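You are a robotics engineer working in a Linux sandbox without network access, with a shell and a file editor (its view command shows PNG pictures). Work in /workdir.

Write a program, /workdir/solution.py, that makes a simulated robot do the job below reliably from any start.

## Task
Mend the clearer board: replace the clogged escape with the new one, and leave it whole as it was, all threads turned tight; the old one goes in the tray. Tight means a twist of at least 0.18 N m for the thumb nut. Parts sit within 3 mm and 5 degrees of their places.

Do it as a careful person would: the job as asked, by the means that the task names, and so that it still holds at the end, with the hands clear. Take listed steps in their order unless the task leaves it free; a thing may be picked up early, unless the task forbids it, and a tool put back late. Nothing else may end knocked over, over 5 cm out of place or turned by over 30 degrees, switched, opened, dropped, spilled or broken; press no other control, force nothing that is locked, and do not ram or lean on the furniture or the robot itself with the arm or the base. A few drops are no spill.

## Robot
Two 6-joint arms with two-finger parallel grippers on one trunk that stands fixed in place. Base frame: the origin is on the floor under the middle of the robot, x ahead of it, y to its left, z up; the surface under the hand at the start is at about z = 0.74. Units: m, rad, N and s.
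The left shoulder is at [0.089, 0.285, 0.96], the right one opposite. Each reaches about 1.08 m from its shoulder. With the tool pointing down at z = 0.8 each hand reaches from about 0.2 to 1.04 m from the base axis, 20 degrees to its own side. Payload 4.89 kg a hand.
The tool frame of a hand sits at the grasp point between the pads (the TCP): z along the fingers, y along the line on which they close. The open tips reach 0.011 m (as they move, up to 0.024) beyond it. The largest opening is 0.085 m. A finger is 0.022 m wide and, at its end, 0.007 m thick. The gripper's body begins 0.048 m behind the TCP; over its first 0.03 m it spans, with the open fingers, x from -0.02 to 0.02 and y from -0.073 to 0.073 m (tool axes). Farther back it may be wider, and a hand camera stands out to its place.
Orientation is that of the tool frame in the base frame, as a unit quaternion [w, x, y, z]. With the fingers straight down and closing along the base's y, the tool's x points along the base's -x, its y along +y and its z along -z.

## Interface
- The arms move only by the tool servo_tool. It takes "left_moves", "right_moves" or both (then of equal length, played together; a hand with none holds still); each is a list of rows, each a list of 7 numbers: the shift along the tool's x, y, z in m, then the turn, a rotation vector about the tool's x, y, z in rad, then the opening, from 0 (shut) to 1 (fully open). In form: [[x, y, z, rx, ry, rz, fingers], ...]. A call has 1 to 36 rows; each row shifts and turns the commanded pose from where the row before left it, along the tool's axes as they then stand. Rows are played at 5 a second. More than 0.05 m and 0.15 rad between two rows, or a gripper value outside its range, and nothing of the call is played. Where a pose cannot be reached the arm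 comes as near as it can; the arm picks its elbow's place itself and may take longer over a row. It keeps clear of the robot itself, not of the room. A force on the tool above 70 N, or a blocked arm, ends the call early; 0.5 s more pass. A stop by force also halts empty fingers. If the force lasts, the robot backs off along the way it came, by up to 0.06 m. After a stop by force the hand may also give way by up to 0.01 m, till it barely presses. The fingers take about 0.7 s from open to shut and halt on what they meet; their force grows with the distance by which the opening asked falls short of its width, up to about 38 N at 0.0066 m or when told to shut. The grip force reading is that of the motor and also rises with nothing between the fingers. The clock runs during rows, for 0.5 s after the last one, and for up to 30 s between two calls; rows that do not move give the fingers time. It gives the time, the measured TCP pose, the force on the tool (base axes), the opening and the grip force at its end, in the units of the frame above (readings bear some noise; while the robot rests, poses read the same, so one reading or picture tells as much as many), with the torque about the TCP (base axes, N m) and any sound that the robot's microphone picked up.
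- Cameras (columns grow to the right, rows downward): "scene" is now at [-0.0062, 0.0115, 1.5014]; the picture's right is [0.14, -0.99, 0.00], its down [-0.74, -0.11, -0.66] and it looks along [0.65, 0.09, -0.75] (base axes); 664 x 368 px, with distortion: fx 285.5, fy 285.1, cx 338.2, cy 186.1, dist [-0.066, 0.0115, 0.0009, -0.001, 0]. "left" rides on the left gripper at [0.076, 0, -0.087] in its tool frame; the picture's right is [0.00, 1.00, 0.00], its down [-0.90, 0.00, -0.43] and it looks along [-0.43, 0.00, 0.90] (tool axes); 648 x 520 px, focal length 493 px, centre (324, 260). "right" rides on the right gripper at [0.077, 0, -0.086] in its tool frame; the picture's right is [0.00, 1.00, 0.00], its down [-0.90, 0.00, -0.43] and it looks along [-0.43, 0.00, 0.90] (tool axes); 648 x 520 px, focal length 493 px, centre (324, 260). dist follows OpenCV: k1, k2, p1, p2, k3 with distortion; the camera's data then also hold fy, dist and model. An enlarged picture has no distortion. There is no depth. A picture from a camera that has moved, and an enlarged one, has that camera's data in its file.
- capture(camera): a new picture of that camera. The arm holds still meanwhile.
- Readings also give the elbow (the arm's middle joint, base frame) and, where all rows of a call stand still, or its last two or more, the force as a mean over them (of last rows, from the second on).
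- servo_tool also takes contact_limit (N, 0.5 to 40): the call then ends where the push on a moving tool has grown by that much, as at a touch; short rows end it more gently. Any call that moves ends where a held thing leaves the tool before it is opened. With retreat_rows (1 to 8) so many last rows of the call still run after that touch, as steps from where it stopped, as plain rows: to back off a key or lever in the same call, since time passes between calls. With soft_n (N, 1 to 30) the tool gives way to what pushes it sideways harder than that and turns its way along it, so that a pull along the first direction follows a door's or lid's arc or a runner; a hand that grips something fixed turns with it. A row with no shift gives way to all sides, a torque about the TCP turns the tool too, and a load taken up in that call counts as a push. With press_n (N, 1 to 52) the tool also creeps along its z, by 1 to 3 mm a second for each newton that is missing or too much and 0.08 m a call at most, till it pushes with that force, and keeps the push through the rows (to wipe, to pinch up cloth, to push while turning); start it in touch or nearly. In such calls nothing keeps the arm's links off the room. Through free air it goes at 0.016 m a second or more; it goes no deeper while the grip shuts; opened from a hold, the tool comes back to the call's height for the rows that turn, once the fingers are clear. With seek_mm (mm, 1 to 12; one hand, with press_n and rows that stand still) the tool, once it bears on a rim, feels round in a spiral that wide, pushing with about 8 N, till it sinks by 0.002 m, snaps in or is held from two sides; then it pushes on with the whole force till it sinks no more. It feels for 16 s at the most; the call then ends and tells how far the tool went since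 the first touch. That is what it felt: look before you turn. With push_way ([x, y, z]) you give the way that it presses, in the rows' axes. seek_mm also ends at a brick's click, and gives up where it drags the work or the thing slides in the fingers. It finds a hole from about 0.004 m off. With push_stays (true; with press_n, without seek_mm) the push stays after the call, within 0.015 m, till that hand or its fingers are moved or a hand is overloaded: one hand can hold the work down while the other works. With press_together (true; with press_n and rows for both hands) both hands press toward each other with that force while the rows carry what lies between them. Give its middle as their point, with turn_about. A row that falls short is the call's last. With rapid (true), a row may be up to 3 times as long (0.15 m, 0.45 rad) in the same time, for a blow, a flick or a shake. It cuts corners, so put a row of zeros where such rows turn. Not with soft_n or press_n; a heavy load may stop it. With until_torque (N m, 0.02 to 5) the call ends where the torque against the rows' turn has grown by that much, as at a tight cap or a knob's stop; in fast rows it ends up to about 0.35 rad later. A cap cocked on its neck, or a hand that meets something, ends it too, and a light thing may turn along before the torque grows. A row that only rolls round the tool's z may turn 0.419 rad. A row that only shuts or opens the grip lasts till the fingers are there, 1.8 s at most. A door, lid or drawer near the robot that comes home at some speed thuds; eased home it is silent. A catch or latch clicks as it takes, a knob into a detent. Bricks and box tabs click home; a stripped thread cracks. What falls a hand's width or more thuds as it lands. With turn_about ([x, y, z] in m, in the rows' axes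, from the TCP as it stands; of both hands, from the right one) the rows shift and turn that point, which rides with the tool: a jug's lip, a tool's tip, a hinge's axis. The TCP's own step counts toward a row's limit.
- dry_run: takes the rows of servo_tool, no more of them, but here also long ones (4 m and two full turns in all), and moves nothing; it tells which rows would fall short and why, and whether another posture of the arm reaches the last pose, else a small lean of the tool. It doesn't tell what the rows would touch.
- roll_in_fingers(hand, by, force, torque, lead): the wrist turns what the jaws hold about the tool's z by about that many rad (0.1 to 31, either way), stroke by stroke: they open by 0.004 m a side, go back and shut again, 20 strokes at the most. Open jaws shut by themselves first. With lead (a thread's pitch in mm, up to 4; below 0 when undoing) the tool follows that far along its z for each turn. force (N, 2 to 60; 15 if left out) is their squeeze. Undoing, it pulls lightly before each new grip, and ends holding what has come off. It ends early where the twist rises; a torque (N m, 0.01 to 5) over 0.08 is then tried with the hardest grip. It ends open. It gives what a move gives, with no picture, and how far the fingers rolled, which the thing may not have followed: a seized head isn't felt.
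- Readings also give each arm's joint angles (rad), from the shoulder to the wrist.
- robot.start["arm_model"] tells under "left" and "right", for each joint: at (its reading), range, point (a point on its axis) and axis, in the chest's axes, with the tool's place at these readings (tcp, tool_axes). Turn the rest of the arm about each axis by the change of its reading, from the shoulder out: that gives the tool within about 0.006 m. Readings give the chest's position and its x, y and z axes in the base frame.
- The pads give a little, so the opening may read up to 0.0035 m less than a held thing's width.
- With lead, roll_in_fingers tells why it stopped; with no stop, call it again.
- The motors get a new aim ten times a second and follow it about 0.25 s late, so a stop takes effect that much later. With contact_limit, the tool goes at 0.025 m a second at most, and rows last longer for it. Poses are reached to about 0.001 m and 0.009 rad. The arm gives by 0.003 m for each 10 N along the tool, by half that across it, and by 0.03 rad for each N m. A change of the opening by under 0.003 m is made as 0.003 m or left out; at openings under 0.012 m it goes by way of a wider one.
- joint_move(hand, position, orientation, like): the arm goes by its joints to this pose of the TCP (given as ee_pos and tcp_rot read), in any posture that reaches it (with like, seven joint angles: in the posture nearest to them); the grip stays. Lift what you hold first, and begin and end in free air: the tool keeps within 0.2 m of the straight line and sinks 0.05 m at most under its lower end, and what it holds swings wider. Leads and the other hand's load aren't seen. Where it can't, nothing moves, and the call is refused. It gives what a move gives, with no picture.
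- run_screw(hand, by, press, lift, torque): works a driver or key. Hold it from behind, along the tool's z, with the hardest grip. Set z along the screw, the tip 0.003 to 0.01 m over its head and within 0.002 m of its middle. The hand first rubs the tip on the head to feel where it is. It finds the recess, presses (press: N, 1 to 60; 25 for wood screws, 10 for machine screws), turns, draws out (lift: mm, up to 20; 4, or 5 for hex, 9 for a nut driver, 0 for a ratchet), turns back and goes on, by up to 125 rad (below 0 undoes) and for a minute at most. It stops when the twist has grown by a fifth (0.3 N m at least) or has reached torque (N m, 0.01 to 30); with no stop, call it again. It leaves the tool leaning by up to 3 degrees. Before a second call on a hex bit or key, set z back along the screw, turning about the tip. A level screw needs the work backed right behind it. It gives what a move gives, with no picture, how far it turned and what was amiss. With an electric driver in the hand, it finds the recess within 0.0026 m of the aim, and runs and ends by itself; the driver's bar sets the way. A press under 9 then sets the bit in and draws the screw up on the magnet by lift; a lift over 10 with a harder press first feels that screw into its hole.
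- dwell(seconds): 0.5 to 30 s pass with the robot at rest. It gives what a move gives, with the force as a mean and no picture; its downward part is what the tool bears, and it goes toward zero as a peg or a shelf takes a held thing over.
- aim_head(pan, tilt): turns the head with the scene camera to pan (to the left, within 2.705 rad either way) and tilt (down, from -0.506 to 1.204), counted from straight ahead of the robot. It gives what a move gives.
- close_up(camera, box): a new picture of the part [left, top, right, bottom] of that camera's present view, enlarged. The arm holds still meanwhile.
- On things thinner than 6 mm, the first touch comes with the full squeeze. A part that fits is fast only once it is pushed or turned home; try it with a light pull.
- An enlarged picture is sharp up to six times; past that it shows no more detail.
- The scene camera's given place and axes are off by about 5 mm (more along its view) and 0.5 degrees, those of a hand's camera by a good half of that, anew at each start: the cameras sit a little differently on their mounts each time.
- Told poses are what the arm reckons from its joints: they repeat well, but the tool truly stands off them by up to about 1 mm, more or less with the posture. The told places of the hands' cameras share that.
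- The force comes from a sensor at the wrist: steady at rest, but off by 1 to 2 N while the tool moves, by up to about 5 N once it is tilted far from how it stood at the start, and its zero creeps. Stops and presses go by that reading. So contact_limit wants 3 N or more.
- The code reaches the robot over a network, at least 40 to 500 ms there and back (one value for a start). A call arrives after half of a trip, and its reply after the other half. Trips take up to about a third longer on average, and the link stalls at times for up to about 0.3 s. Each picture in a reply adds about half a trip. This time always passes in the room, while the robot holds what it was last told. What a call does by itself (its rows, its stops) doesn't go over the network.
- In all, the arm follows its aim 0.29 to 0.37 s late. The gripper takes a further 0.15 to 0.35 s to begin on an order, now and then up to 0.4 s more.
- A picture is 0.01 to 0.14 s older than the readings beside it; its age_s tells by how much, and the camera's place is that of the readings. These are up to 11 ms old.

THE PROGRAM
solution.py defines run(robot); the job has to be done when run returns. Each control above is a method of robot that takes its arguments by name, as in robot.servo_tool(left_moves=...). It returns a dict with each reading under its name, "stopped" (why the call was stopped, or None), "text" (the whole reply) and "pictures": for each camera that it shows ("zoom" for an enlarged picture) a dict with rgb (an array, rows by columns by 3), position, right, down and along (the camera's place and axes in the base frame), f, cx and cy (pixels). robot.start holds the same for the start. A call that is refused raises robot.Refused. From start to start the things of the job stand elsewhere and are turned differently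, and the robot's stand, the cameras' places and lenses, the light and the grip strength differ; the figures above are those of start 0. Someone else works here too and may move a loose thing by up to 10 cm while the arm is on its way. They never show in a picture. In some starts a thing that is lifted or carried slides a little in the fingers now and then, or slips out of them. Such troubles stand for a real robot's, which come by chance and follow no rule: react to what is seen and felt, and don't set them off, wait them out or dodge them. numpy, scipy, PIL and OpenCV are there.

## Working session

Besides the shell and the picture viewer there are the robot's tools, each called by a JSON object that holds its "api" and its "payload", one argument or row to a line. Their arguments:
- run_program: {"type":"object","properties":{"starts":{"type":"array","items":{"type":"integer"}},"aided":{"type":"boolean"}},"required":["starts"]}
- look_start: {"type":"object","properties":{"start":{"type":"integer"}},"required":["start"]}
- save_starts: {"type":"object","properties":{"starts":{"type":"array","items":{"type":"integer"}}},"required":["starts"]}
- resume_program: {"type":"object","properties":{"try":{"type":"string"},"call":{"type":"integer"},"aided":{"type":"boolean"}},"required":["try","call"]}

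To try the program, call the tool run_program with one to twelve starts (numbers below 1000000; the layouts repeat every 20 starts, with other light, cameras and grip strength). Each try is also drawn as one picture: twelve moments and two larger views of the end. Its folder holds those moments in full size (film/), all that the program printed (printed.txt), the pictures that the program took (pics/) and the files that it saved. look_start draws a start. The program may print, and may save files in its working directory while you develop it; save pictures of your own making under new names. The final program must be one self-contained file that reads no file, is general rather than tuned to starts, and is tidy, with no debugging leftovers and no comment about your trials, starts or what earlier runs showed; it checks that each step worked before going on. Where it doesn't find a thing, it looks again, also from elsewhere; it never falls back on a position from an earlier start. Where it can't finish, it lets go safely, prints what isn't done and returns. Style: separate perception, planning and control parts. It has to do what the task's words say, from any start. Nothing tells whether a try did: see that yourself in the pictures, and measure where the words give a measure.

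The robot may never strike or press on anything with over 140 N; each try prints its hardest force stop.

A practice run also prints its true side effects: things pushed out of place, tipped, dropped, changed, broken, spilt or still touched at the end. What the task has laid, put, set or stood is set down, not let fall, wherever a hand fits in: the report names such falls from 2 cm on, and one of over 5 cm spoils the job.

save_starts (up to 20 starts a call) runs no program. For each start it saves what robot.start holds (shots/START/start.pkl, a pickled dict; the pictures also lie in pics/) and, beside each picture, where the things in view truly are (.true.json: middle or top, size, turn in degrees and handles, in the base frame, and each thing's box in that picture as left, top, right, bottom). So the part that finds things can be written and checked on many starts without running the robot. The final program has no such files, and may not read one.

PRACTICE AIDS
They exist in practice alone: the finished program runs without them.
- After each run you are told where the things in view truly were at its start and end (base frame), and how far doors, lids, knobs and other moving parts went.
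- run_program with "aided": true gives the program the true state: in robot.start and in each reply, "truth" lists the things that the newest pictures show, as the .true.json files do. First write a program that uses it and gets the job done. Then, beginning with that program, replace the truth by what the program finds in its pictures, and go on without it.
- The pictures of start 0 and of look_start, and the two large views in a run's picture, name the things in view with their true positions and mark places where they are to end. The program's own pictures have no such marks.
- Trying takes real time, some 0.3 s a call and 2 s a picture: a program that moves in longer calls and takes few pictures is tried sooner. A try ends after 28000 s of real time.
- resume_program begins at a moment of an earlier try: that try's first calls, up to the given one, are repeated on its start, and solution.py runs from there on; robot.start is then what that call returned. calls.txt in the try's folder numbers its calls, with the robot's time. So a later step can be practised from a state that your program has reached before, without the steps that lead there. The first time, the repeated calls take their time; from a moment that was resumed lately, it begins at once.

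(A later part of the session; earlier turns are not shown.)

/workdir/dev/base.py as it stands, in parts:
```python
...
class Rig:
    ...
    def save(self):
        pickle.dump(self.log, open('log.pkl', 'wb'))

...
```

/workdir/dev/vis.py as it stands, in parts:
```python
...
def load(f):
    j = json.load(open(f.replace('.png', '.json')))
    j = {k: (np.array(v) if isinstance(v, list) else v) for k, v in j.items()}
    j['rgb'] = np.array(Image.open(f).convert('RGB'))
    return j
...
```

```bash
cd /workdir; ls; ls dev; ls runs; cat dev/base.py; cat dev/dots.py
```

```text
dev
pics
runs
shots
solution.py
start0
base.py
dots.py
e1.py
e10.py
e2.py
e3.py
e4.py
e5.py
e6.py
e7.py
e8.py
e9.py
mont.py
vis.py
002_start0
003_start0
004_start0
005_start0
006_start0
007_start0
008_start0
009_start0
010_start0
011_start0
012_start12
012_start14
012_start17
012_start3
import pickle
import numpy as np
import cv2
from scipy.spatial.transform import Rotation as Rot

def down(yaw):
    c, s = np.cos(yaw), np.sin(yaw)
    return np.array([[-c, -s, 0], [-s, c, 0], [0, 0, -1.0]])

class Rig:
    def __init__(self, robot):
        self.robot = robot
        self.last = robot.start
        self.grip = {h: min(1.0, robot.start[h + '_grip_width'] / 0.085) for h in ('left', 'right')}
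        self.log = []
    def call(self, name, quiet=False, **kw):
        r = getattr(self.robot, name)(**kw)
        if 'left_ee_pos' in r or 'right_ee_pos' in r:
            self.last = {**self.last, **r}
        self.log.append((name, kw, r))
        if not quiet and name not in ('capture', 'close_up'):
            h = kw.get('hand') or ('left' if 'left_moves' in kw else 'right')
            extra = [l for l in r['text'].split('\n') if not l.startswith(('left_', 'right_', 'chest', 'head', 'time_s', 'left joints', 'right joints', 'stopped in'))]
            print(len(self.log), name, 't', r.get('time_s'), h, r.get(h + '_ee_pos'), 'yaw %.3f' % self.yaw(h), 'F', r.get(h + '_ft_force'), 'T', r.get(h + '_ft_torque'), 'w', r.get(h + '_grip_width'), r.get(h + '_grasp_force'), 'j7', r.get(h + '_joint angles', [0])[-1], 'stop:', (r['stopped'] or '')[:110], extra)
        return r
    def pose(self, h):
        q = self.last[h + '_tcp_rot']
        return np.array(self.last[h + '_ee_pos']), Rot.from_quat([q[1], q[2], q[3], q[0]]).as_matrix()
    def yaw(self, h):
        R = self.pose(h)[1]
        return np.arctan2(-R[1, 0], -R[0, 0])
    def rows(self, h, p, R, grip=None, step=0.04, turn=0.14):
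        p0, R0 = self.pose(h)
        if R is None: R = R0
        if grip is not None: self.grip[h] = grip
        rv = Rot.from_matrix(R0.T @ R).as_rotvec()
        d = np.asarray(p) - p0
        n = int(max(1, np.ceil(np.linalg.norm(d) / step), np.ceil(np.linalg.norm(rv) / turn)))
        rows = []
        for i in range(n):
            Ri = R0 @ Rot.from_rotvec(rv * i / n).as_matrix()
            rows.append([*map(float, Ri.T @ d / n), *map(float, rv / n), float(self.grip[h])])
        return rows
    def move(self, h, p, R=None, grip=None, step=0.04, turn=0.14, **kw):
        rows = self.rows(h, p, R, grip, step, turn)
        for i in range(0, len(rows), 36):
            r = self.call('servo_tool', **{h + '_moves': rows[i:i + 36]}, **kw)
            if r['stopped']: break
        return r
    def fingers(self, h, w, n=1):
        self.grip[h] = w / 0.085
        return self.call('servo_tool', **{h + '_moves': [[0, 0, 0, 0, 0, 0, self.grip[h]]] * n})
    def zoom(self, h, P, half):
        p, R = self.pose(h)
        q = R.T @ (np.asarray(P) - p) - np.array([0.076, 0, -0.087])
        al = q @ [-0.431, 0, 0.902]; dn = q @ [-0.902, 0, -0.431]
        u, v = 324 + 493 * q[1] / al, 260 + 493 * dn / al
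        hw = max(54, 493 * half / al); hh = hw * 520 / 648
        u = np.clip(u, hw, 648 - hw); v = np.clip(v, hh, 520 - hh)
        return self.call('close_up', camera=h, box=[int(u - hw), int(v - hh), int(u + hw), int(v + hh)], quiet=True)
    def save(self):
        pickle.dump(self.log, open('log.pkl', 'wb'))

def truth(s, name):
    return [t for t in s['truth'] if t['name'] == name and 'centre' in t]
import numpy as np, cv2
from scipy.spatial import cKDTree
from scipy.optimize import least_squares
from scipy.spatial.transform import Rotation as Rot

def dark_spots(rgb, radius):
    grey = np.log(rgb.astype(np.float32).mean(2) + 8)
    s = radius / 1.6
    r = cv2.GaussianBlur(grey, (0, 0), 1.7 * s) - cv2.GaussianBlur(grey, (0, 0), s)
    peak = (r == cv2.dilate(r, np.ones((5, 5), np.uint8))) & (r > 0.035)
    m = int(radius) + 2
    peak[:m] = peak[-m:] = peak[:, :m] = peak[:, -m:] = False
    v, u = np.nonzero(peak)
    gu, gv = (r[v, u + 1] - r[v, u - 1]) / 2, (r[v + 1, u] - r[v - 1, u]) / 2
    uu, vv = r[v, u + 1] + r[v, u - 1] - 2 * r[v, u], r[v + 1, u] + r[v - 1, u] - 2 * r[v, u]
    uv = (r[v + 1, u + 1] + r[v - 1, u - 1] - r[v + 1, u - 1] - r[v - 1, u + 1]) / 4
    det = uu * vv - uv ** 2
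    ok = det > 0.17 * (uu + vv) ** 2
    det = np.where(ok, det, 1)
    return np.c_[u - (vv * gu - uv * gv) / det, v - (uu * gv - uv * gu) / det][ok]

def lattice(spots):
    if len(spots) < 30:
        return None
    near = spots[cKDTree(spots).query(spots, 5)[1][:, 1:]] - spots[:, None]
    order = np.argsort(np.arctan2(near[..., 1], near[..., 0]), 1)
    near = np.take_along_axis(near, order[..., None], 1)
    a, b = (near[:, 0] - near[:, 2]) / 2, (near[:, 1] - near[:, 3]) / 2
    area = a[:, 0] * b[:, 1] - a[:, 1] * b[:, 0]
    skew = np.linalg.norm(near[:, 0] + near[:, 2], axis=1) + np.linalg.norm(near[:, 1] + near[:, 3], axis=1)
    best = None
    for k in np.argsort(skew / np.sqrt(np.maximum(area, 1e-6)))[:8]:
        if area[k] < 9: continue
        H = np.linalg.inv(np.array([[a[k, 0], b[k, 0], spots[k, 0]], [a[k, 1], b[k, 1], spots[k, 1]], [0, 0, 1]]))
        for reach in (2.3, 4, 7, 12, 20, 40, 40):
            cell = cv2.perspectiveTransform(spots[None], H)[0]
            ok = (np.abs(cell - np.round(cell)).max(1) < (0.2 if reach < 40 else 0.12)) & (np.linalg.norm(cell, axis=1) < reach)
            H = cv2.findHomography(spots[ok], np.round(cell[ok]))[0] if ok.sum() >= 8 else None
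            if H is None: break
        else:
            if best is None or ok.sum() > len(best[0]):
                best = np.round(cell[ok]).astype(int), spots[ok]
    return best

def is_dot(i, j):
    i, j = np.abs(i), np.abs(j)
    return (i >= 2) & (i <= 16) & (j <= 4) & ~((np.abs(i - 10) <= 1) & (j <= 1))

def cover_dots(rgb, radius):
    found = lattice(dark_spots(rgb, radius))
    if found is None: return None
    cell, px = found
    options = []
    for c in (cell * [1, -1], cell[:, ::-1]):
        for di in range(-16, 17):
            for dj in range(-4, 5):
                options.append((is_dot(c[:, 0] + di, c[:, 1] + dj).sum(), di, dj, c))
    options.sort(key=lambda o: -o[0])
    n, di, dj, c = options[0]
    c = c + [di, dj]
    ok = is_dot(*c.T)
    return np.c_[c[ok] * 0.005, np.zeros(n)], px[ok], n - options[1][0]
```

```bash
cd /workdir; cat dev/vis.py; cat dev/mont.py; cat dev/e10.py; cat shots/0/pics/*scene.true.json | head -150
```

```text
import json, numpy as np, cv2
from PIL import Image
def load(f):
    j = json.load(open(f.replace('.png', '.json')))
    j = {k: (np.array(v) if isinstance(v, list) else v) for k, v in j.items()}
    j['rgb'] = np.array(Image.open(f).convert('RGB'))
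    return j
def ortho(j, c, yaw, half, res):
    xs = np.arange(-half[0], half[0] + res / 2, res); ys = np.arange(-half[1], half[1] + res / 2, res)
    X, Y = np.meshgrid(xs, ys)
    ex = np.array([np.cos(yaw), np.sin(yaw), 0]); ey = np.array([np.sin(yaw), -np.cos(yaw), 0])
    P = np.array(c) + X[..., None] * ex + Y[..., None] * ey - j['position']
    z = P @ j['along']
    u = j['cx'] + j['f'] * (P @ j['right']) / z; v = j['cy'] + j['f'] * (P @ j['down']) / z
    return cv2.remap(j['rgb'], u.astype(np.float32), v.astype(np.float32), cv2.INTER_CUBIC)
import sys
from PIL import Image, ImageDraw
def mont(files, out, cols=3, w=480):
    ims=[Image.open(f).convert('RGB') for f in files]
    h=int(w*520/648)
    rows=(len(ims)+cols-1)//cols
    M=Image.new('RGB',(cols*w,rows*h))
    for i,(f,im) in enumerate(zip(files,ims)):
        im.thumbnail((w,h)); d=ImageDraw.Draw(im); d.text((3,3),'/'.join(f.split('/')[-3:]).replace('/pics',''),fill=(255,255,0))
        M.paste(im,((i%cols)*w,(i//cols)*h))
    M.save(out)
if __name__=='__main__':
    mont(sys.argv[3:], '/workdir/pics/m.png', int(sys.argv[1]), int(sys.argv[2]))
def run(robot):
    g = Rig(robot)
    def cap(h): g.call('capture', camera=h)
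    b = truth(robot.start, 'clearer board')[0]
    yaw = np.radians(b['yaw'] + 90); c = np.array(b['centre']) * [1, 1, 0]
    ex = np.array([np.cos(yaw), np.sin(yaw), 0]); ey = np.array([-np.sin(yaw), np.cos(yaw), 0]); ez = np.array([0, 0, 1.0])
    def at(x, y, z): return c + x * ex + y * ey + z * ez
    g.move('right', [0.5, -0.52, 1.0], down(0))
    g.move('left', [0.5, 0.6, 1.0], down(0))
    g.call('aim_head', pan=0.05, tilt=0.88, quiet=True)
    cap('scene')
    g.call('close_up', camera='scene', box=[130, 90, 360, 290])
    g.call('close_up', camera='scene', box=[320, 90, 550, 290])
    h = 'left'
    n = truth(robot.start, 'new escape')[0]
    p = np.array(n['centre']) * [1, 1, 0]
    g.move(h, p + [0.03, 0, 0.95], down(0)); cap(h)
    ny = (np.radians(n['yaw']) + np.pi / 2) % np.pi - np.pi / 2
    g.move(h, p + [0.02 * np.cos(ny), 0.02 * np.sin(ny), 0.85], down(ny)); cap(h)
    g.move(h, at(0.03, 0, 0.95), down(yaw)); cap(h)
    for dy, z in [(0, 0.85), (1.5, 0.85), (0, 0.83), (-1.5, 0.85), (-2.6, 0.85), (-1.5, 0.85)]:
        g.move(h, at(0, 0, z), down(yaw + dy)); cap(h)
    g.move(h, at(0, 0, 0.85), down(yaw)); cap(h)
    for rv in [(0.35, 0, 0), (-0.35, 0, 0), (0, 0.35, 0), (0, -0.35, 0)]:
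        R = down(yaw) @ Rot.from_rotvec(rv).as_matrix()
        g.move(h, at(0, 0, 0.772) - R[:, 2] * 0.08, R); cap(h)
    g.move(h, at(0, 0.05, 0.83), down(yaw), grip=0.45); cap(h)
    g.zoom(h, at(0, 0.05, 0.787), 0.02)
    rng = np.random.default_rng(1)
    cmd = np.zeros(3); p0 = g.pose(h)[0]
    for k in range(40):
        d = rng.normal(size=3) * [0.0005, 0.0005, 0.0005] if k % 5 else np.array([0, 0, 0.01 * (1 if k % 10 == 0 else -1)])
        cmd += d
        g.call('servo_tool', left_moves=[[*map(float, down(yaw).T @ d), 0, 0, 0, g.grip[h]]], quiet=True)
        print('d', np.round(d * 1e3, 1), 'err', np.round((g.pose(h)[0] - p0 - cmd) * 1e3, 1), 'yaw', round(g.yaw(h) - yaw, 3))
    g.move(h, at(0, 0.05, 0.9), down(yaw), grip=1)
    g.move('left', [0.5, 0.6, 1.0], down(0))
    h = 'right'
    t = truth(robot.start, 'tray')[0]
    p = np.array(t['centre']) * [1, 1, 0]
    g.move(h, p + [0.04, 0, 0.99], down(0)); cap(h)
    g.move(h, p + [0.0, 0, 0.93], down(np.radians(t['yaw'] + 180))); cap(h)
    for dy, z in [(0, 0.85), (1.5, 0.85), (0, 0.83), (-1.5, 0.85)]:
        g.move(h, at(0, 0, z), down(yaw + dy)); cap(h)
    g.save()
{"time_s": 0.0, "things": [{"name": "clearer board", "centre": [0.672, 0.137, 0.761], "size": [0.46, 0.23, 0.042], "yaw": -74.0, "tilt": 0, "foot_top_z": [0.74, 0.782], "box": [264, 151, 402, 214]}, {"name": "new escape", "centre": [0.768, 0.486, 0.748], "size": [0.17, 0.052, 0.016], "yaw": 28.0, "tilt": 0, "foot_top_z": [0.74, 0.756], "box": [237, 137, 258, 170]}, {"name": "perforated cover", "centre": [0.672, 0.137, 0.778], "size": [0.17, 0.052, 0.017], "yaw": -74.0, "tilt": 0, "foot_top_z": [0.77, 0.787], "box": [306, 168, 355, 183]}, {"name": "thumb nut", "centre": [0.659, 0.185, 0.78], "size": [0.026, 0.026, 0.015], "yaw": -74.0, "tilt":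 0, "foot_top_z": [0.772, 0.787], "box": [312, 172, 320, 179]}, {"name": "thumb nut", "centre": [0.685, 0.089, 0.78], "size": [0.026, 0.026, 0.015], "yaw": -74.0, "tilt": 0, "foot_top_z": [0.772, 0.787], "box": [341, 169, 349, 176]}, {"name": "clogged escape", "centre": [0.672, 0.137, 0.762], "size": [0.17, 0.052, 0.016], "yaw": -74.0, "tilt": 0, "foot_top_z": [0.754, 0.77], "box": [307, 179, 356, 187]}, {"name": "tray", "top": [0.83, -0.271, 0.744], "size": [0.112, 0.222], "yaw": -110.0}, {"name": "tray", "centre": [0.83, -0.271, 0.756], "size": [0.12, 0.23, 0.032], "yaw": -110.0, "tilt": 0, "foot_top_z": [0.74, 0.772], "box": [419, 140, 465, 187]}]}
```

```bash
cd /workdir; ls runs/012_start3/pics | head -70; python3 dev/mont.py 3 520 runs/012_start3/pics/00[4-7]*.png runs/012_start3/pics/0[01][0-9]_left.png 2>&1 | tail -1
```

```text
000_left.json
000_left.png
000_right.json
000_right.png
000_scene.json
000_scene.png
005_scene.json
005_scene.png
006_zoom.json
006_zoom.png
007_zoom.json
007_zoom.png
009_left.json
009_left.png
011_left.json
011_left.png
014_left.json
014_left.png
016_left.json
016_left.png
018_left.json
018_left.png
021_left.json
021_left.png
023_left.json
023_left.png
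026_left.json
026_left.png
028_left.json
028_left.png
031_left.json
031_left.png
033_left.json
033_left.png
035_left.json
035_left.png
037_left.json
037_left.png
040_left.json
040_left.png
042_left.json
042_left.png
043_zoom.json
043_zoom.png
095_right.json
095_right.png
098_right.json
098_right.png
100_right.json
100_right.png
103_right.json
103_right.png
105_right.json
105_right.png
108_right.json
108_right.png
```

View /workdir/pics/m.png

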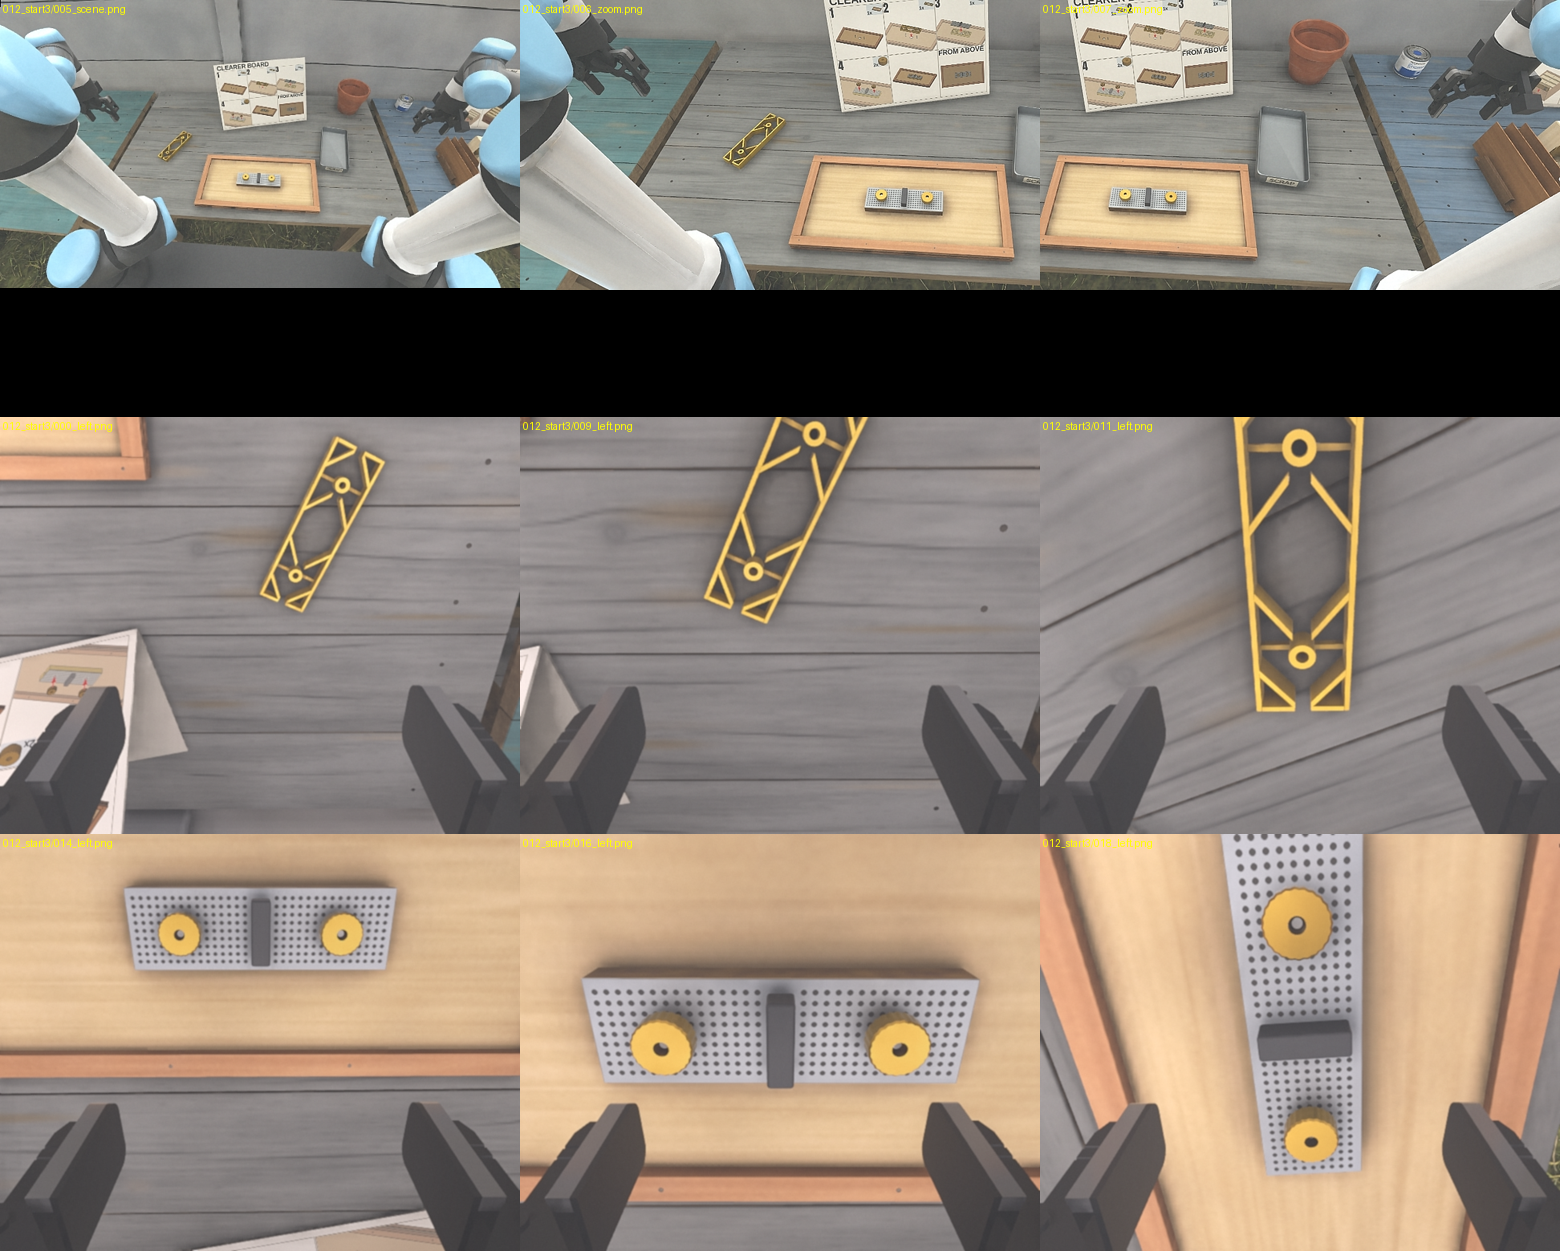

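```bash
cd /workdir; ls runs/006_start0/pics/*.png runs/007_start0/pics/*.png runs/005_start0/pics/*.png | xargs -n1 basename | tr '\n' ' '; python3 dev/mont.py 4 400 runs/006_start0/pics/{145,157,160,161,163,168,179,183,185,186,193,196}_*.png runs/007_start0/pics/{207,214,222,227}_*.png
```

```text
070_left.png 071_zoom.png 072_zoom.png 079_left.png 129_left.png 130_zoom.png 131_zoom.png 134_left.png 138_left.png 139_zoom.png 145_left.png 147_left.png 150_left.png 152_left.png 154_left.png 157_right.png 160_right.png 161_zoom.png 163_right.png 165_right.png 168_right.png 172_right.png 175_right.png 179_right.png 181_scene.png 183_left.png 185_left.png 186_zoom.png 188_left.png 189_zoom.png 190_zoom.png 193_left.png 196_left.png 199_left.png 200_zoom.png 203_left.png 207_left.png 208_zoom.png 214_left.png 217_left.png 222_left.png 224_left.png 227_left.png 231_left.png 258_left.png 
```

View /workdir/pics/m.png

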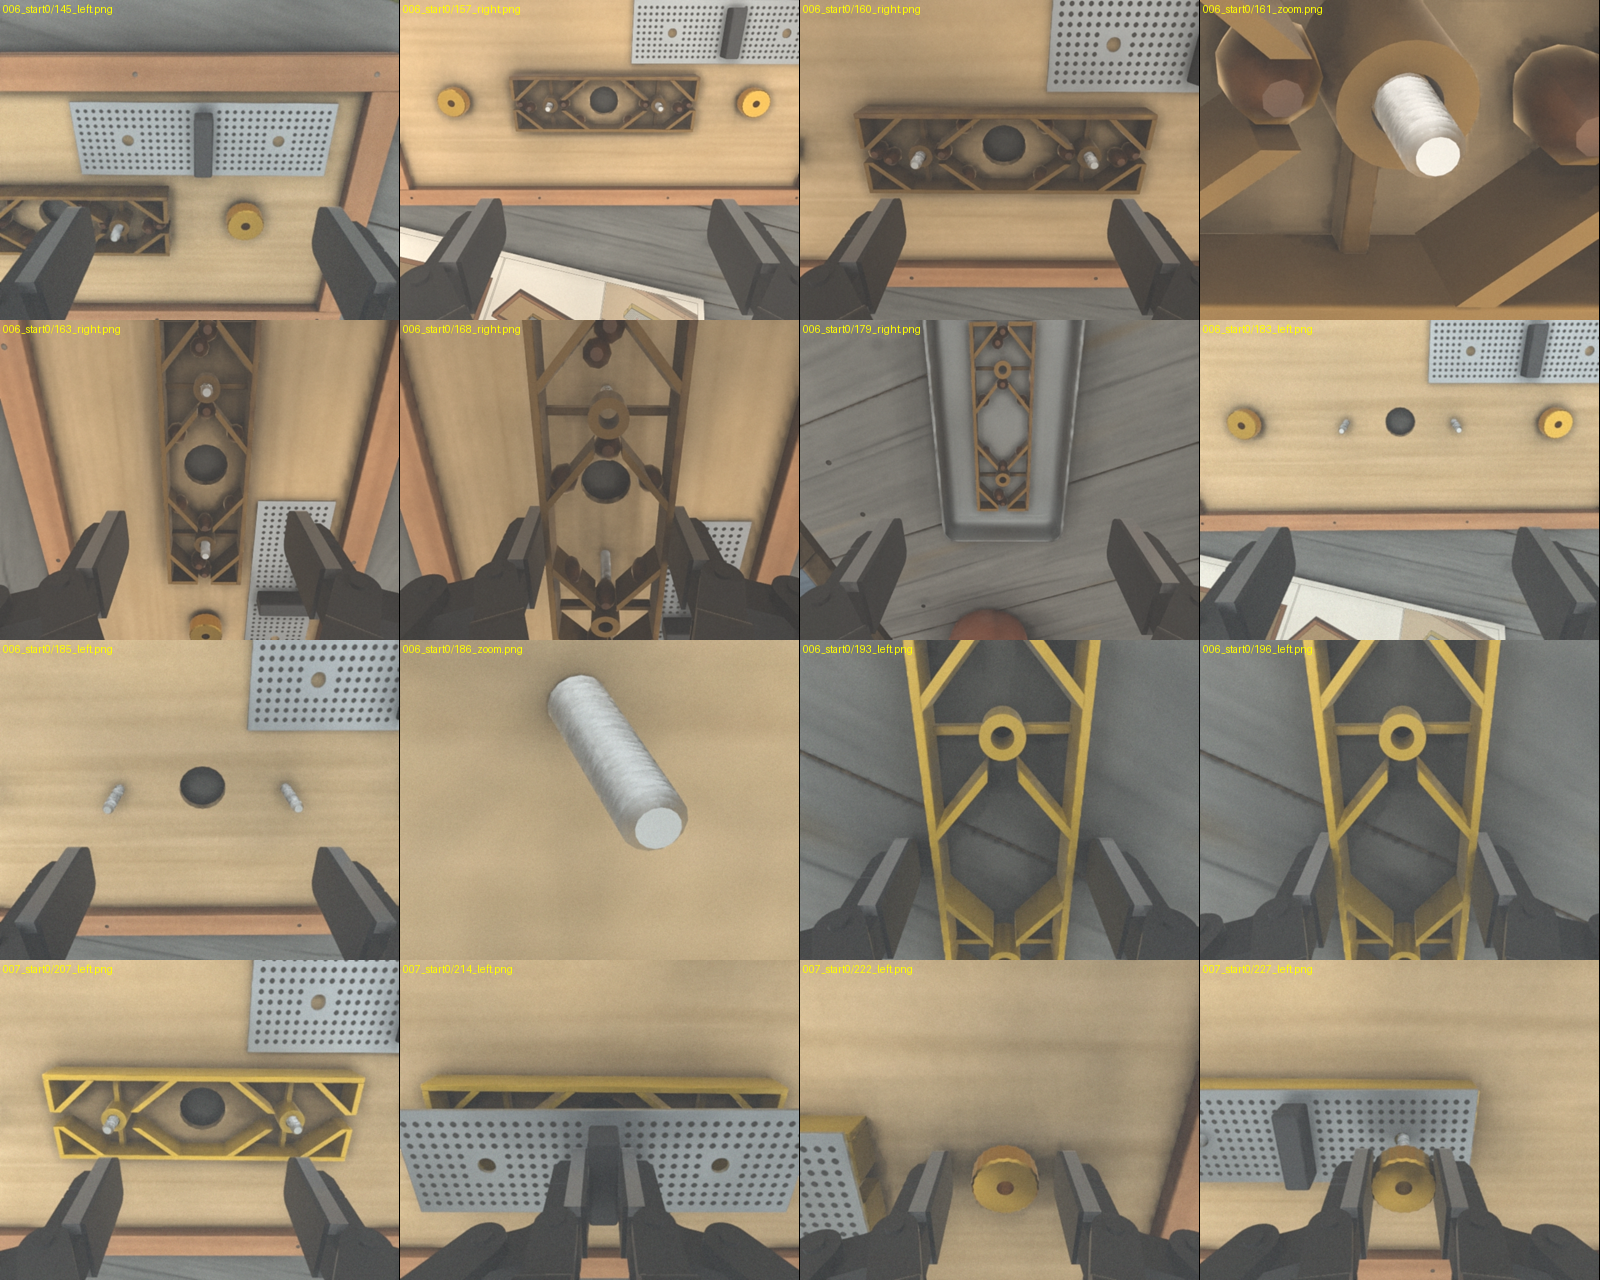

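```bash
cd /workdir; grep '^d ' runs/012_start3/printed.txt | head -42; python3 - <<'E'
import pickle
L=pickle.load(open('runs/012_start3/log.pkl','rb'))
print(L[0][2]['text']); print(L[0][2].keys())
for n,k,r in L:
    if n=='capture': print({a:(b if a!='rgb' else b.shape) for a,b in list(r['pictures'].values())[0].items()}); print(r.keys()); break
E
```

```text
d [ 0.  0. 10.] err [-0.1 -0.1  0.5] yaw -0.002
d [0.2 0.4 0.2] err [-0.4 -0.5  0.2] yaw -0.002
d [-0.7  0.5  0.2] err [-0.6  0.2 -0.2] yaw -0.002
d [-0.3  0.3  0.2] err [-0.5 -0.2 -0.4] yaw -0.002
d [0.1 0.  0.3] err [-0.4 -0.2  0.5] yaw -0.002
d [  0.   0. -10.] err [-0.6 -0.2  0.1] yaw -0.002
d [-0.4 -0.1 -0.2] err [-0.1 -0.1  0.4] yaw -0.002
d [ 0.3  0.  -0.1] err [-0.4 -0.1  0.5] yaw -0.002
d [-0.4 -0.1  0. ] err [-0.   0.   0.5] yaw -0.002
d [-0.1  0.6  0.5] err [-0.9  0.3  0. ] yaw -0.002
d [ 0.  0. 10.] err [-0.9  0.3  0.8] yaw -0.002
d [-1.4 -0.9 -0.1] err [-0.5  0.   0.6] yaw -0.002
d [-0.2  0.1  0.1] err [-0.2 -0.1  0.5] yaw -0.002
d [ 1.1 -0.6 -0.2] err [-0.5 -0.2 -0.1] yaw -0.002
d [1.  0.3 0.3] err [-0.6  0.4  0.6] yaw -0.002
d [  0.   0. -10.] err [-0.6  0.2  0.1] yaw -0.002
d [-0.3 -0.8  0.1] err [-0.5 -0.1  0.1] yaw -0.002
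d [ 0.1 -0.6 -0.3] err [-0.4 -0.5  0.5] yaw -0.002
d [-0.  -0.5 -0. ] err [-0.4 -0.   0.5] yaw -0.002
d [ 0.   0.  -0.3] err [-0.4 -0.1  0.7] yaw -0.002
d [ 0.  0. 10.] err [-0.3  0.2  0.3] yaw -0.002
d [0.3 0.4 0.2] err [-0.6 -0.2  0.1] yaw -0.002
d [-0.4  0.4 -0.3] err [-0.2 -0.6  0.3] yaw -0.002
d [ 0.4 -0.5  0.5] err [-0.7 -0.  -0.1] yaw -0.002
d [-0.  -0.6 -0.2] err [-0.6  0.6  0. ] yaw -0.002
d [  0.   0. -10.] err [-0.9  0.4  0.5] yaw -0.002
d [ 0.   0.1 -0.5] err [-0.7  0.4 -0.1] yaw -0.002
d [-0.6  0.1 -0.2] err [-0.1  0.2  0.1] yaw -0.002
d [ 0.1  0.4 -0.8] err [-0.1 -0.2 -0. ] yaw -0.002
d [ 0.1  0.6 -0.1] err [-0.5  0.3 -0.2] yaw -0.002
d [ 0.  0. 10.] err [-0.3  0.1  0.6] yaw -0.002
d [-0.4  0.4  0.1] err [ 0.  -0.3  0.3] yaw -0.002
d [ 0.4 -0.2 -0.7] err [-0.6 -0.1  0.2] yaw -0.002
d [-0.1 -0.2  0.4] err [-0.2  0.4  0.6] yaw -0.002
d [ 0.1 -0.8 -0.6] err [-0.3 -0.2  0.4] yaw -0.002
d [  0.   0. -10.] err [-1.2 -0.2  0.7] yaw -0.002
d [ 0.4  0.3 -0.3] err [-0.6 -0.3  0.1] yaw -0.002
d [-0.   0.2  0.2] err [-0.4  0.4 -0.3] yaw -0.002
d [ 0.4  0.1 -0. ] err [-0.7  0.3 -0.1] yaw -0.002
d [-0.1  0.5 -1.1] err [-0.7 -0.2  1. ] yaw -0.002
time_s: 2.7
left_ee_pos: [0.5755, 0.3882, 1.072]
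left_tcp_rot: [0.0, -0.001, 1.0, -0.001]
left_ft_force: [0.2, -0.3, -0.2]
left_ft_torque: [0.06, 0.02, 0.01]
left_grip_width: 0.0852
left_grasp_force: 0.2
left_joint angles: [-0.201, 0.031, 0.0, 1.721, 1.752, 1.569, -0.199]
left_elbow: [0.0739, 0.416, 1.3849]
right_ee_pos: [0.4995, -0.5208, 1.0007]
right_tcp_rot: [0.001, -0.001, 1.0, 0.002]
right_ft_force: [0.9, 0.4, 0.6]
right_ft_torque: [-0.03, 0.11, 0.0]
right_grip_width: 0.0852
right_grasp_force: 0.1
right_joint angles: [-0.531, -0.084, 0.0, 2.023, 1.937, 1.566, -0.531]
right_elbow: [0.033, -0.3961, 1.384]
right joints allow a turn about the tool's z of: [3.491, -2.443]
chest position: [0.0, 0.0002, 0.96]
chest axes: [[1.0, -0.0001, 0.0], [0.0001, 1.0, -0.0001], [0.0, 0.0001, 1.0]]
head pan, tilt: [0.073, 0.988]
dict_keys(['stopped', 'text', 'time_s', 'left_ee_pos', 'left_tcp_rot', 'left_ft_force', 'left_ft_torque', 'left_grip_width', 'left_grasp_force', 'left_joint angles', 'left_elbow', 'right_ee_pos', 'right_tcp_rot', 'right_ft_force', 'right_ft_torque', 'right_grip_width', 'right_grasp_force', 'right_joint angles', 'right_elbow', "right joints allow a turn about the tool's z of", 'chest position', 'chest axes', 'head pan, tilt', 'truth', 'pictures'])
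{'position': array([-0.0073,  0.0042,  1.4989]), 'right': array([ 0.0522, -0.9986,  0.    ]), 'down': array([-0.7694, -0.0402, -0.6375]), 'along': array([ 0.6367,  0.0333, -0.7704]), 'f': 274.8, 'cx': 338.2, 'cy': 186.1, 'fy': 274.5, 'dist': array([-0.066 ,  0.0115,  0.0009, -0.001 ,  0.    ]), 'model': 'radial', 'age_s': 0.037, 'rgb': (368, 664, 3)}
dict_keys(['stopped', 'text', 'taken', 'truth', 'pictures'])
```

```bash
cd /workdir; cat dev/e6.py dev/e7.py dev/e9.py | head -170
```

```text
def run(robot):
    g = Rig(robot)
    h = 'left'
    g.grip[h] = 0.02 / 0.085
    def cap(h): g.call('capture', camera=h)
    def roll(a, lead, w, step=0.41, still=0, **kw):
        n = int(np.ceil(abs(a) / step))
        g.grip[h] = w / 0.085
        return g.call('servo_tool', left_moves=[[0, 0, lead * a / n / 2 / np.pi, 0, 0, a / n, w / 0.085]] * n + [[0, 0, 0, 0, 0, 0, w / 0.085]] * still, **kw)
    r = roll(4.8, 0.001, 0.02, step=0.2, until_torque=0.1)
    if not r['stopped']:
        g.fingers(h, 0.036)
        roll(g.last['left_joint angles'][-1] - 2.8, 0, 0.036)
        g.fingers(h, 0.02)
        r = roll(4.8, 0.001, 0.02, step=0.2, until_torque=0.1)
    g.fingers(h, 0.036)
    roll(g.last['left_joint angles'][-1] - 2.8, 0, 0.036)
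    g.fingers(h, 0.0)
    cap(h)
    for k in range(16):
        roll(0.06, 0, 0.0)
    cap(h)
    g.save()
def run(robot):
    g = Rig(robot)
    h = 'left'
    def cap(h): g.call('capture', camera=h)
    def roll(a, lead, w, step=0.41, still=0, **kw):
        n = int(np.ceil(abs(a) / step))
        g.grip[h] = w / 0.085
        return g.call('servo_tool', left_moves=[[0, 0, lead * a / n / 2 / np.pi, 0, 0, a / n, w / 0.085]] * n + [[0, 0, 0, 0, 0, 0, w / 0.085]] * still, **kw)
    g.fingers(h, 0.036)
    g.call('servo_tool', left_moves=[[0, 0, -0.003, 0, 0, 0, g.grip[h]]])
    g.call('dwell', seconds=0.5, quiet=True); print(g.last['left_ft_torque'])
    g.fingers(h, 0.0)
    cap(h)
    for k in range(24):
        r = roll(0.1, 0, 0.0)
        if k % 4 == 3: cap(h)
    print(r['text'])
    g.save()
def run(robot):
    g = Rig(robot)
    h = 'left'
    g.fingers(h, 0.036)
    g.call('servo_tool', left_moves=[[0, 0, -0.003, 0, 0, 0, g.grip[h]]])
    r = g.call('roll_in_fingers', hand=h, by=3, force=20, torque=0.3, lead=1)
    r = g.call('roll_in_fingers', hand=h, by=3, force=20, torque=0.3, lead=1)
    g.call('capture', camera=h)
```

```bash
cd /workdir; python3 - <<'E'
import json,glob,pickle,numpy as np
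names=set()
for s in range(20):
    T={}
    for f in glob.glob(f'shots/{s}/pics/*.true.json'):
        for t in json.load(open(f))['things']:
            if 'centre' in t: T.setdefault(t['name'],t); names.add(t['name'])
    st=pickle.load(open(f'shots/{s}/start.pkl','rb'))
    b=T['clearer board']; y=np.radians(b['yaw']+90); c=np.array(b['centre'][:2]); R=np.array([[np.cos(y),np.sin(y)],[-np.sin(y),np.cos(y)]])
    out=f"{s:2d} b {c} {b['yaw']+90:4.0f} "
    for n in T:
        if n in('new escape','tray'): out+=f"| {n[:4]} {np.round(R@(np.array(T[n]['centre'][:2])-c),2)} {T[n]['yaw']-b['yaw']-90:4.0f}"
    print(out, st['left_ee_pos'], st['right_ee_pos'])
print(names)
print(st['arm_model']['left'])
E
python3 dev/mont.py 4 400 shots/{0..19}/pics/000_scene.png; python3 - <<'E'
from PIL import Image
import glob
M=Image.new('RGB',(1600,5*250))
for s in range(20):
    im=Image.open(glob.glob(f'/workdir/shots/{s}/pics/*scene.png')[0]).crop((130,50,530,300)); M.paste(im,((s%4)*400,(s//4)*250))
M.save('/workdir/pics/m.png')
E
```

```text
 0 b [0.672 0.137]   16 | new  [0.19 0.31]   12| tray [ 0.04 -0.44] -126 [0.5251, 0.3844, 1.0152] [0.6094, -0.1211, 0.9862]
 1 b [ 0.588 -0.074]    7 | new  [0.13 0.41]  164| tray [-0.09 -0.35] -103 [0.6352, 0.1343, 1.0369] [0.6538, -0.3933, 1.0547]
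 2 b [ 0.734 -0.036]   -3 | new  [-0.06  0.33]  158| tray [-0.02 -0.37]  -66 [0.5672, 0.2679, 1.0838] [0.5195, -0.2101, 1.0823]
 3 b [0.422 0.051]    0 | new  [0.17 0.4 ]  -25| tray [ 0.18 -0.32]  -98 [0.5756, 0.3883, 1.072] [0.6172, -0.1671, 1.0086]
 4 b [0.624 0.041]    4 | new  [0.08 0.36]    4| tray [-0.12 -0.36] -108 [0.5786, 0.2624, 1.0649] [0.5311, -0.1794, 1.0717]
 5 b [ 0.552 -0.003]   -9 | new  [-0.01  0.4 ]  151| tray [ 0.09 -0.34]  -76 [0.5768, 0.2238, 1.0523] [0.5961, -0.2802, 1.0144]
 6 b [ 0.608 -0.009]   14 | new  [0.08 0.39] -120| tray [-0.15 -0.34] -115 [0.5331, 0.173, 1.0111] [0.5915, -0.3023, 1.0437]
 7 b [0.703 0.122]   -5 | new  [-0.09  0.3 ]   20| tray [ 0.04 -0.36] -106 [0.6042, 0.3659, 1.0694] [0.5467, -0.1226, 1.0503]
 8 b [0.541 0.078]  -14 | new  [-0.09  0.37]  171| tray [ 0.18 -0.33]  -60 [0.6244, 0.3285, 1.0397] [0.6259, -0.1932, 1.0365]
 9 b [0.65  0.017]    1 | new  [-0.06  0.37] -121| tray [-0.02 -0.34] -111 [0.6311, 0.2431, 1.0334] [0.5267, -0.1914, 1.0872]
10 b [0.544 0.019]    6 | new  [0.06 0.32]  143| tray [-0.02 -0.35] -109 [0.569, 0.3164, 1.089] [0.5364, -0.1639, 1.0218]
11 b [0.643 0.137]   -5 | new  [-0.1   0.36]  169| tray [-0.09 -0.39]  -69 [0.5258, 0.3518, 1.0708] [0.5518, -0.0974, 1.0833]
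12 b [0.705 0.032]   10 | new  [0.06 0.43]   69| tray [ 0.01 -0.37] -104 [0.5692, 0.2865, 1.059] [0.6889, -0.3032, 1.035]
13 b [0.658 0.134]    2 | new  [-0.15  0.37]   27| tray [-0.14 -0.37] -116 [0.5425, 0.4239, 1.0385] [0.5513, -0.0999, 1.0461]
14 b [0.763 0.132]   -8 | new  [-0.14  0.29]   -4| tray [-0.04 -0.37]  -76 [0.5585, 0.3541, 1.0245] [0.5548, -0.0801, 1.0107]
15 b [0.496 0.059]  -10 | new  [-0.11  0.32]  176| tray [ 0.02 -0.39]  -99 [0.7043, 0.3918, 0.9946] [0.5499, -0.1098, 1.0014]
16 b [0.581 0.019]    9 | new  [0.13 0.35]  123| tray [-0.09 -0.33]  -95 [0.5252, 0.195, 1.0642] [0.6492, -0.2683, 1.052]
17 b [ 0.618 -0.069]  -17 | new  [-0.2   0.33] -142| tray [ 0.09 -0.37]  -63 [0.6232, 0.1866, 1.0756] [0.6812, -0.3593, 1.062]
18 b [0.551 0.016]    7 | new  [0.11 0.35]  -78| tray [-0.02 -0.34]  -97 [0.6514, 0.2713, 1.0425] [0.5354, -0.1649, 1.0859]
19 b [0.572 0.13 ]    2 | new  [-0.    0.33]  176| tray [-0.11 -0.35] -110 [0.6355, 0.4066, 1.0612] [0.5479, -0.1142, 0.9945]
{'tray', 'clay plant pot', 'clogged escape', 'leaflet', 'thumb nut', 'perforated cover', 'new escape', 'clearer board'}
{'at': [-0.21206, 0.1782, 0.00017, 1.58546, 1.76243, 1.57062, -0.21188], 'range': [[-2.96706, 2.96706], [-1.65806, 1.95477], [0.0, 0.0], [0.03491, 2.86234], [-1.15192, 4.76475], [-2.96706, 2.96706], [-3.05433, 3.05433]], 'point': [[0.06, 0.42, 0.0], [0.089, 0.2851, 0.0], [0.089, 0.2851, 0.0], [0.1351, 0.429, 0.4183], [0.5112, 0.51, 0.3432], [0.5379, 0.3858, 0.3432], [0.6356, 0.4068, 0.243]], 'axis': [[0.0, 0.0, -1.0], [-0.2104, 0.9776, 0.0], [0.0, 0.0, 0.0], [-0.2104, 0.9776, 0.0], [0.2104, -0.9776, 0.0], [0.9776, 0.2104, -0.0012], [0.0012, 0.0005, 1.0]], 'slides': [False, False, False, False, False, False, False], 'tcp': [0.6354, 0.4067, 0.101], 'tool_axes': [[-1.0, -0.0001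, 0.0012], [-0.0001, 1.0, -0.0005], [-0.0012, -0.0005, -1.0]]}
```

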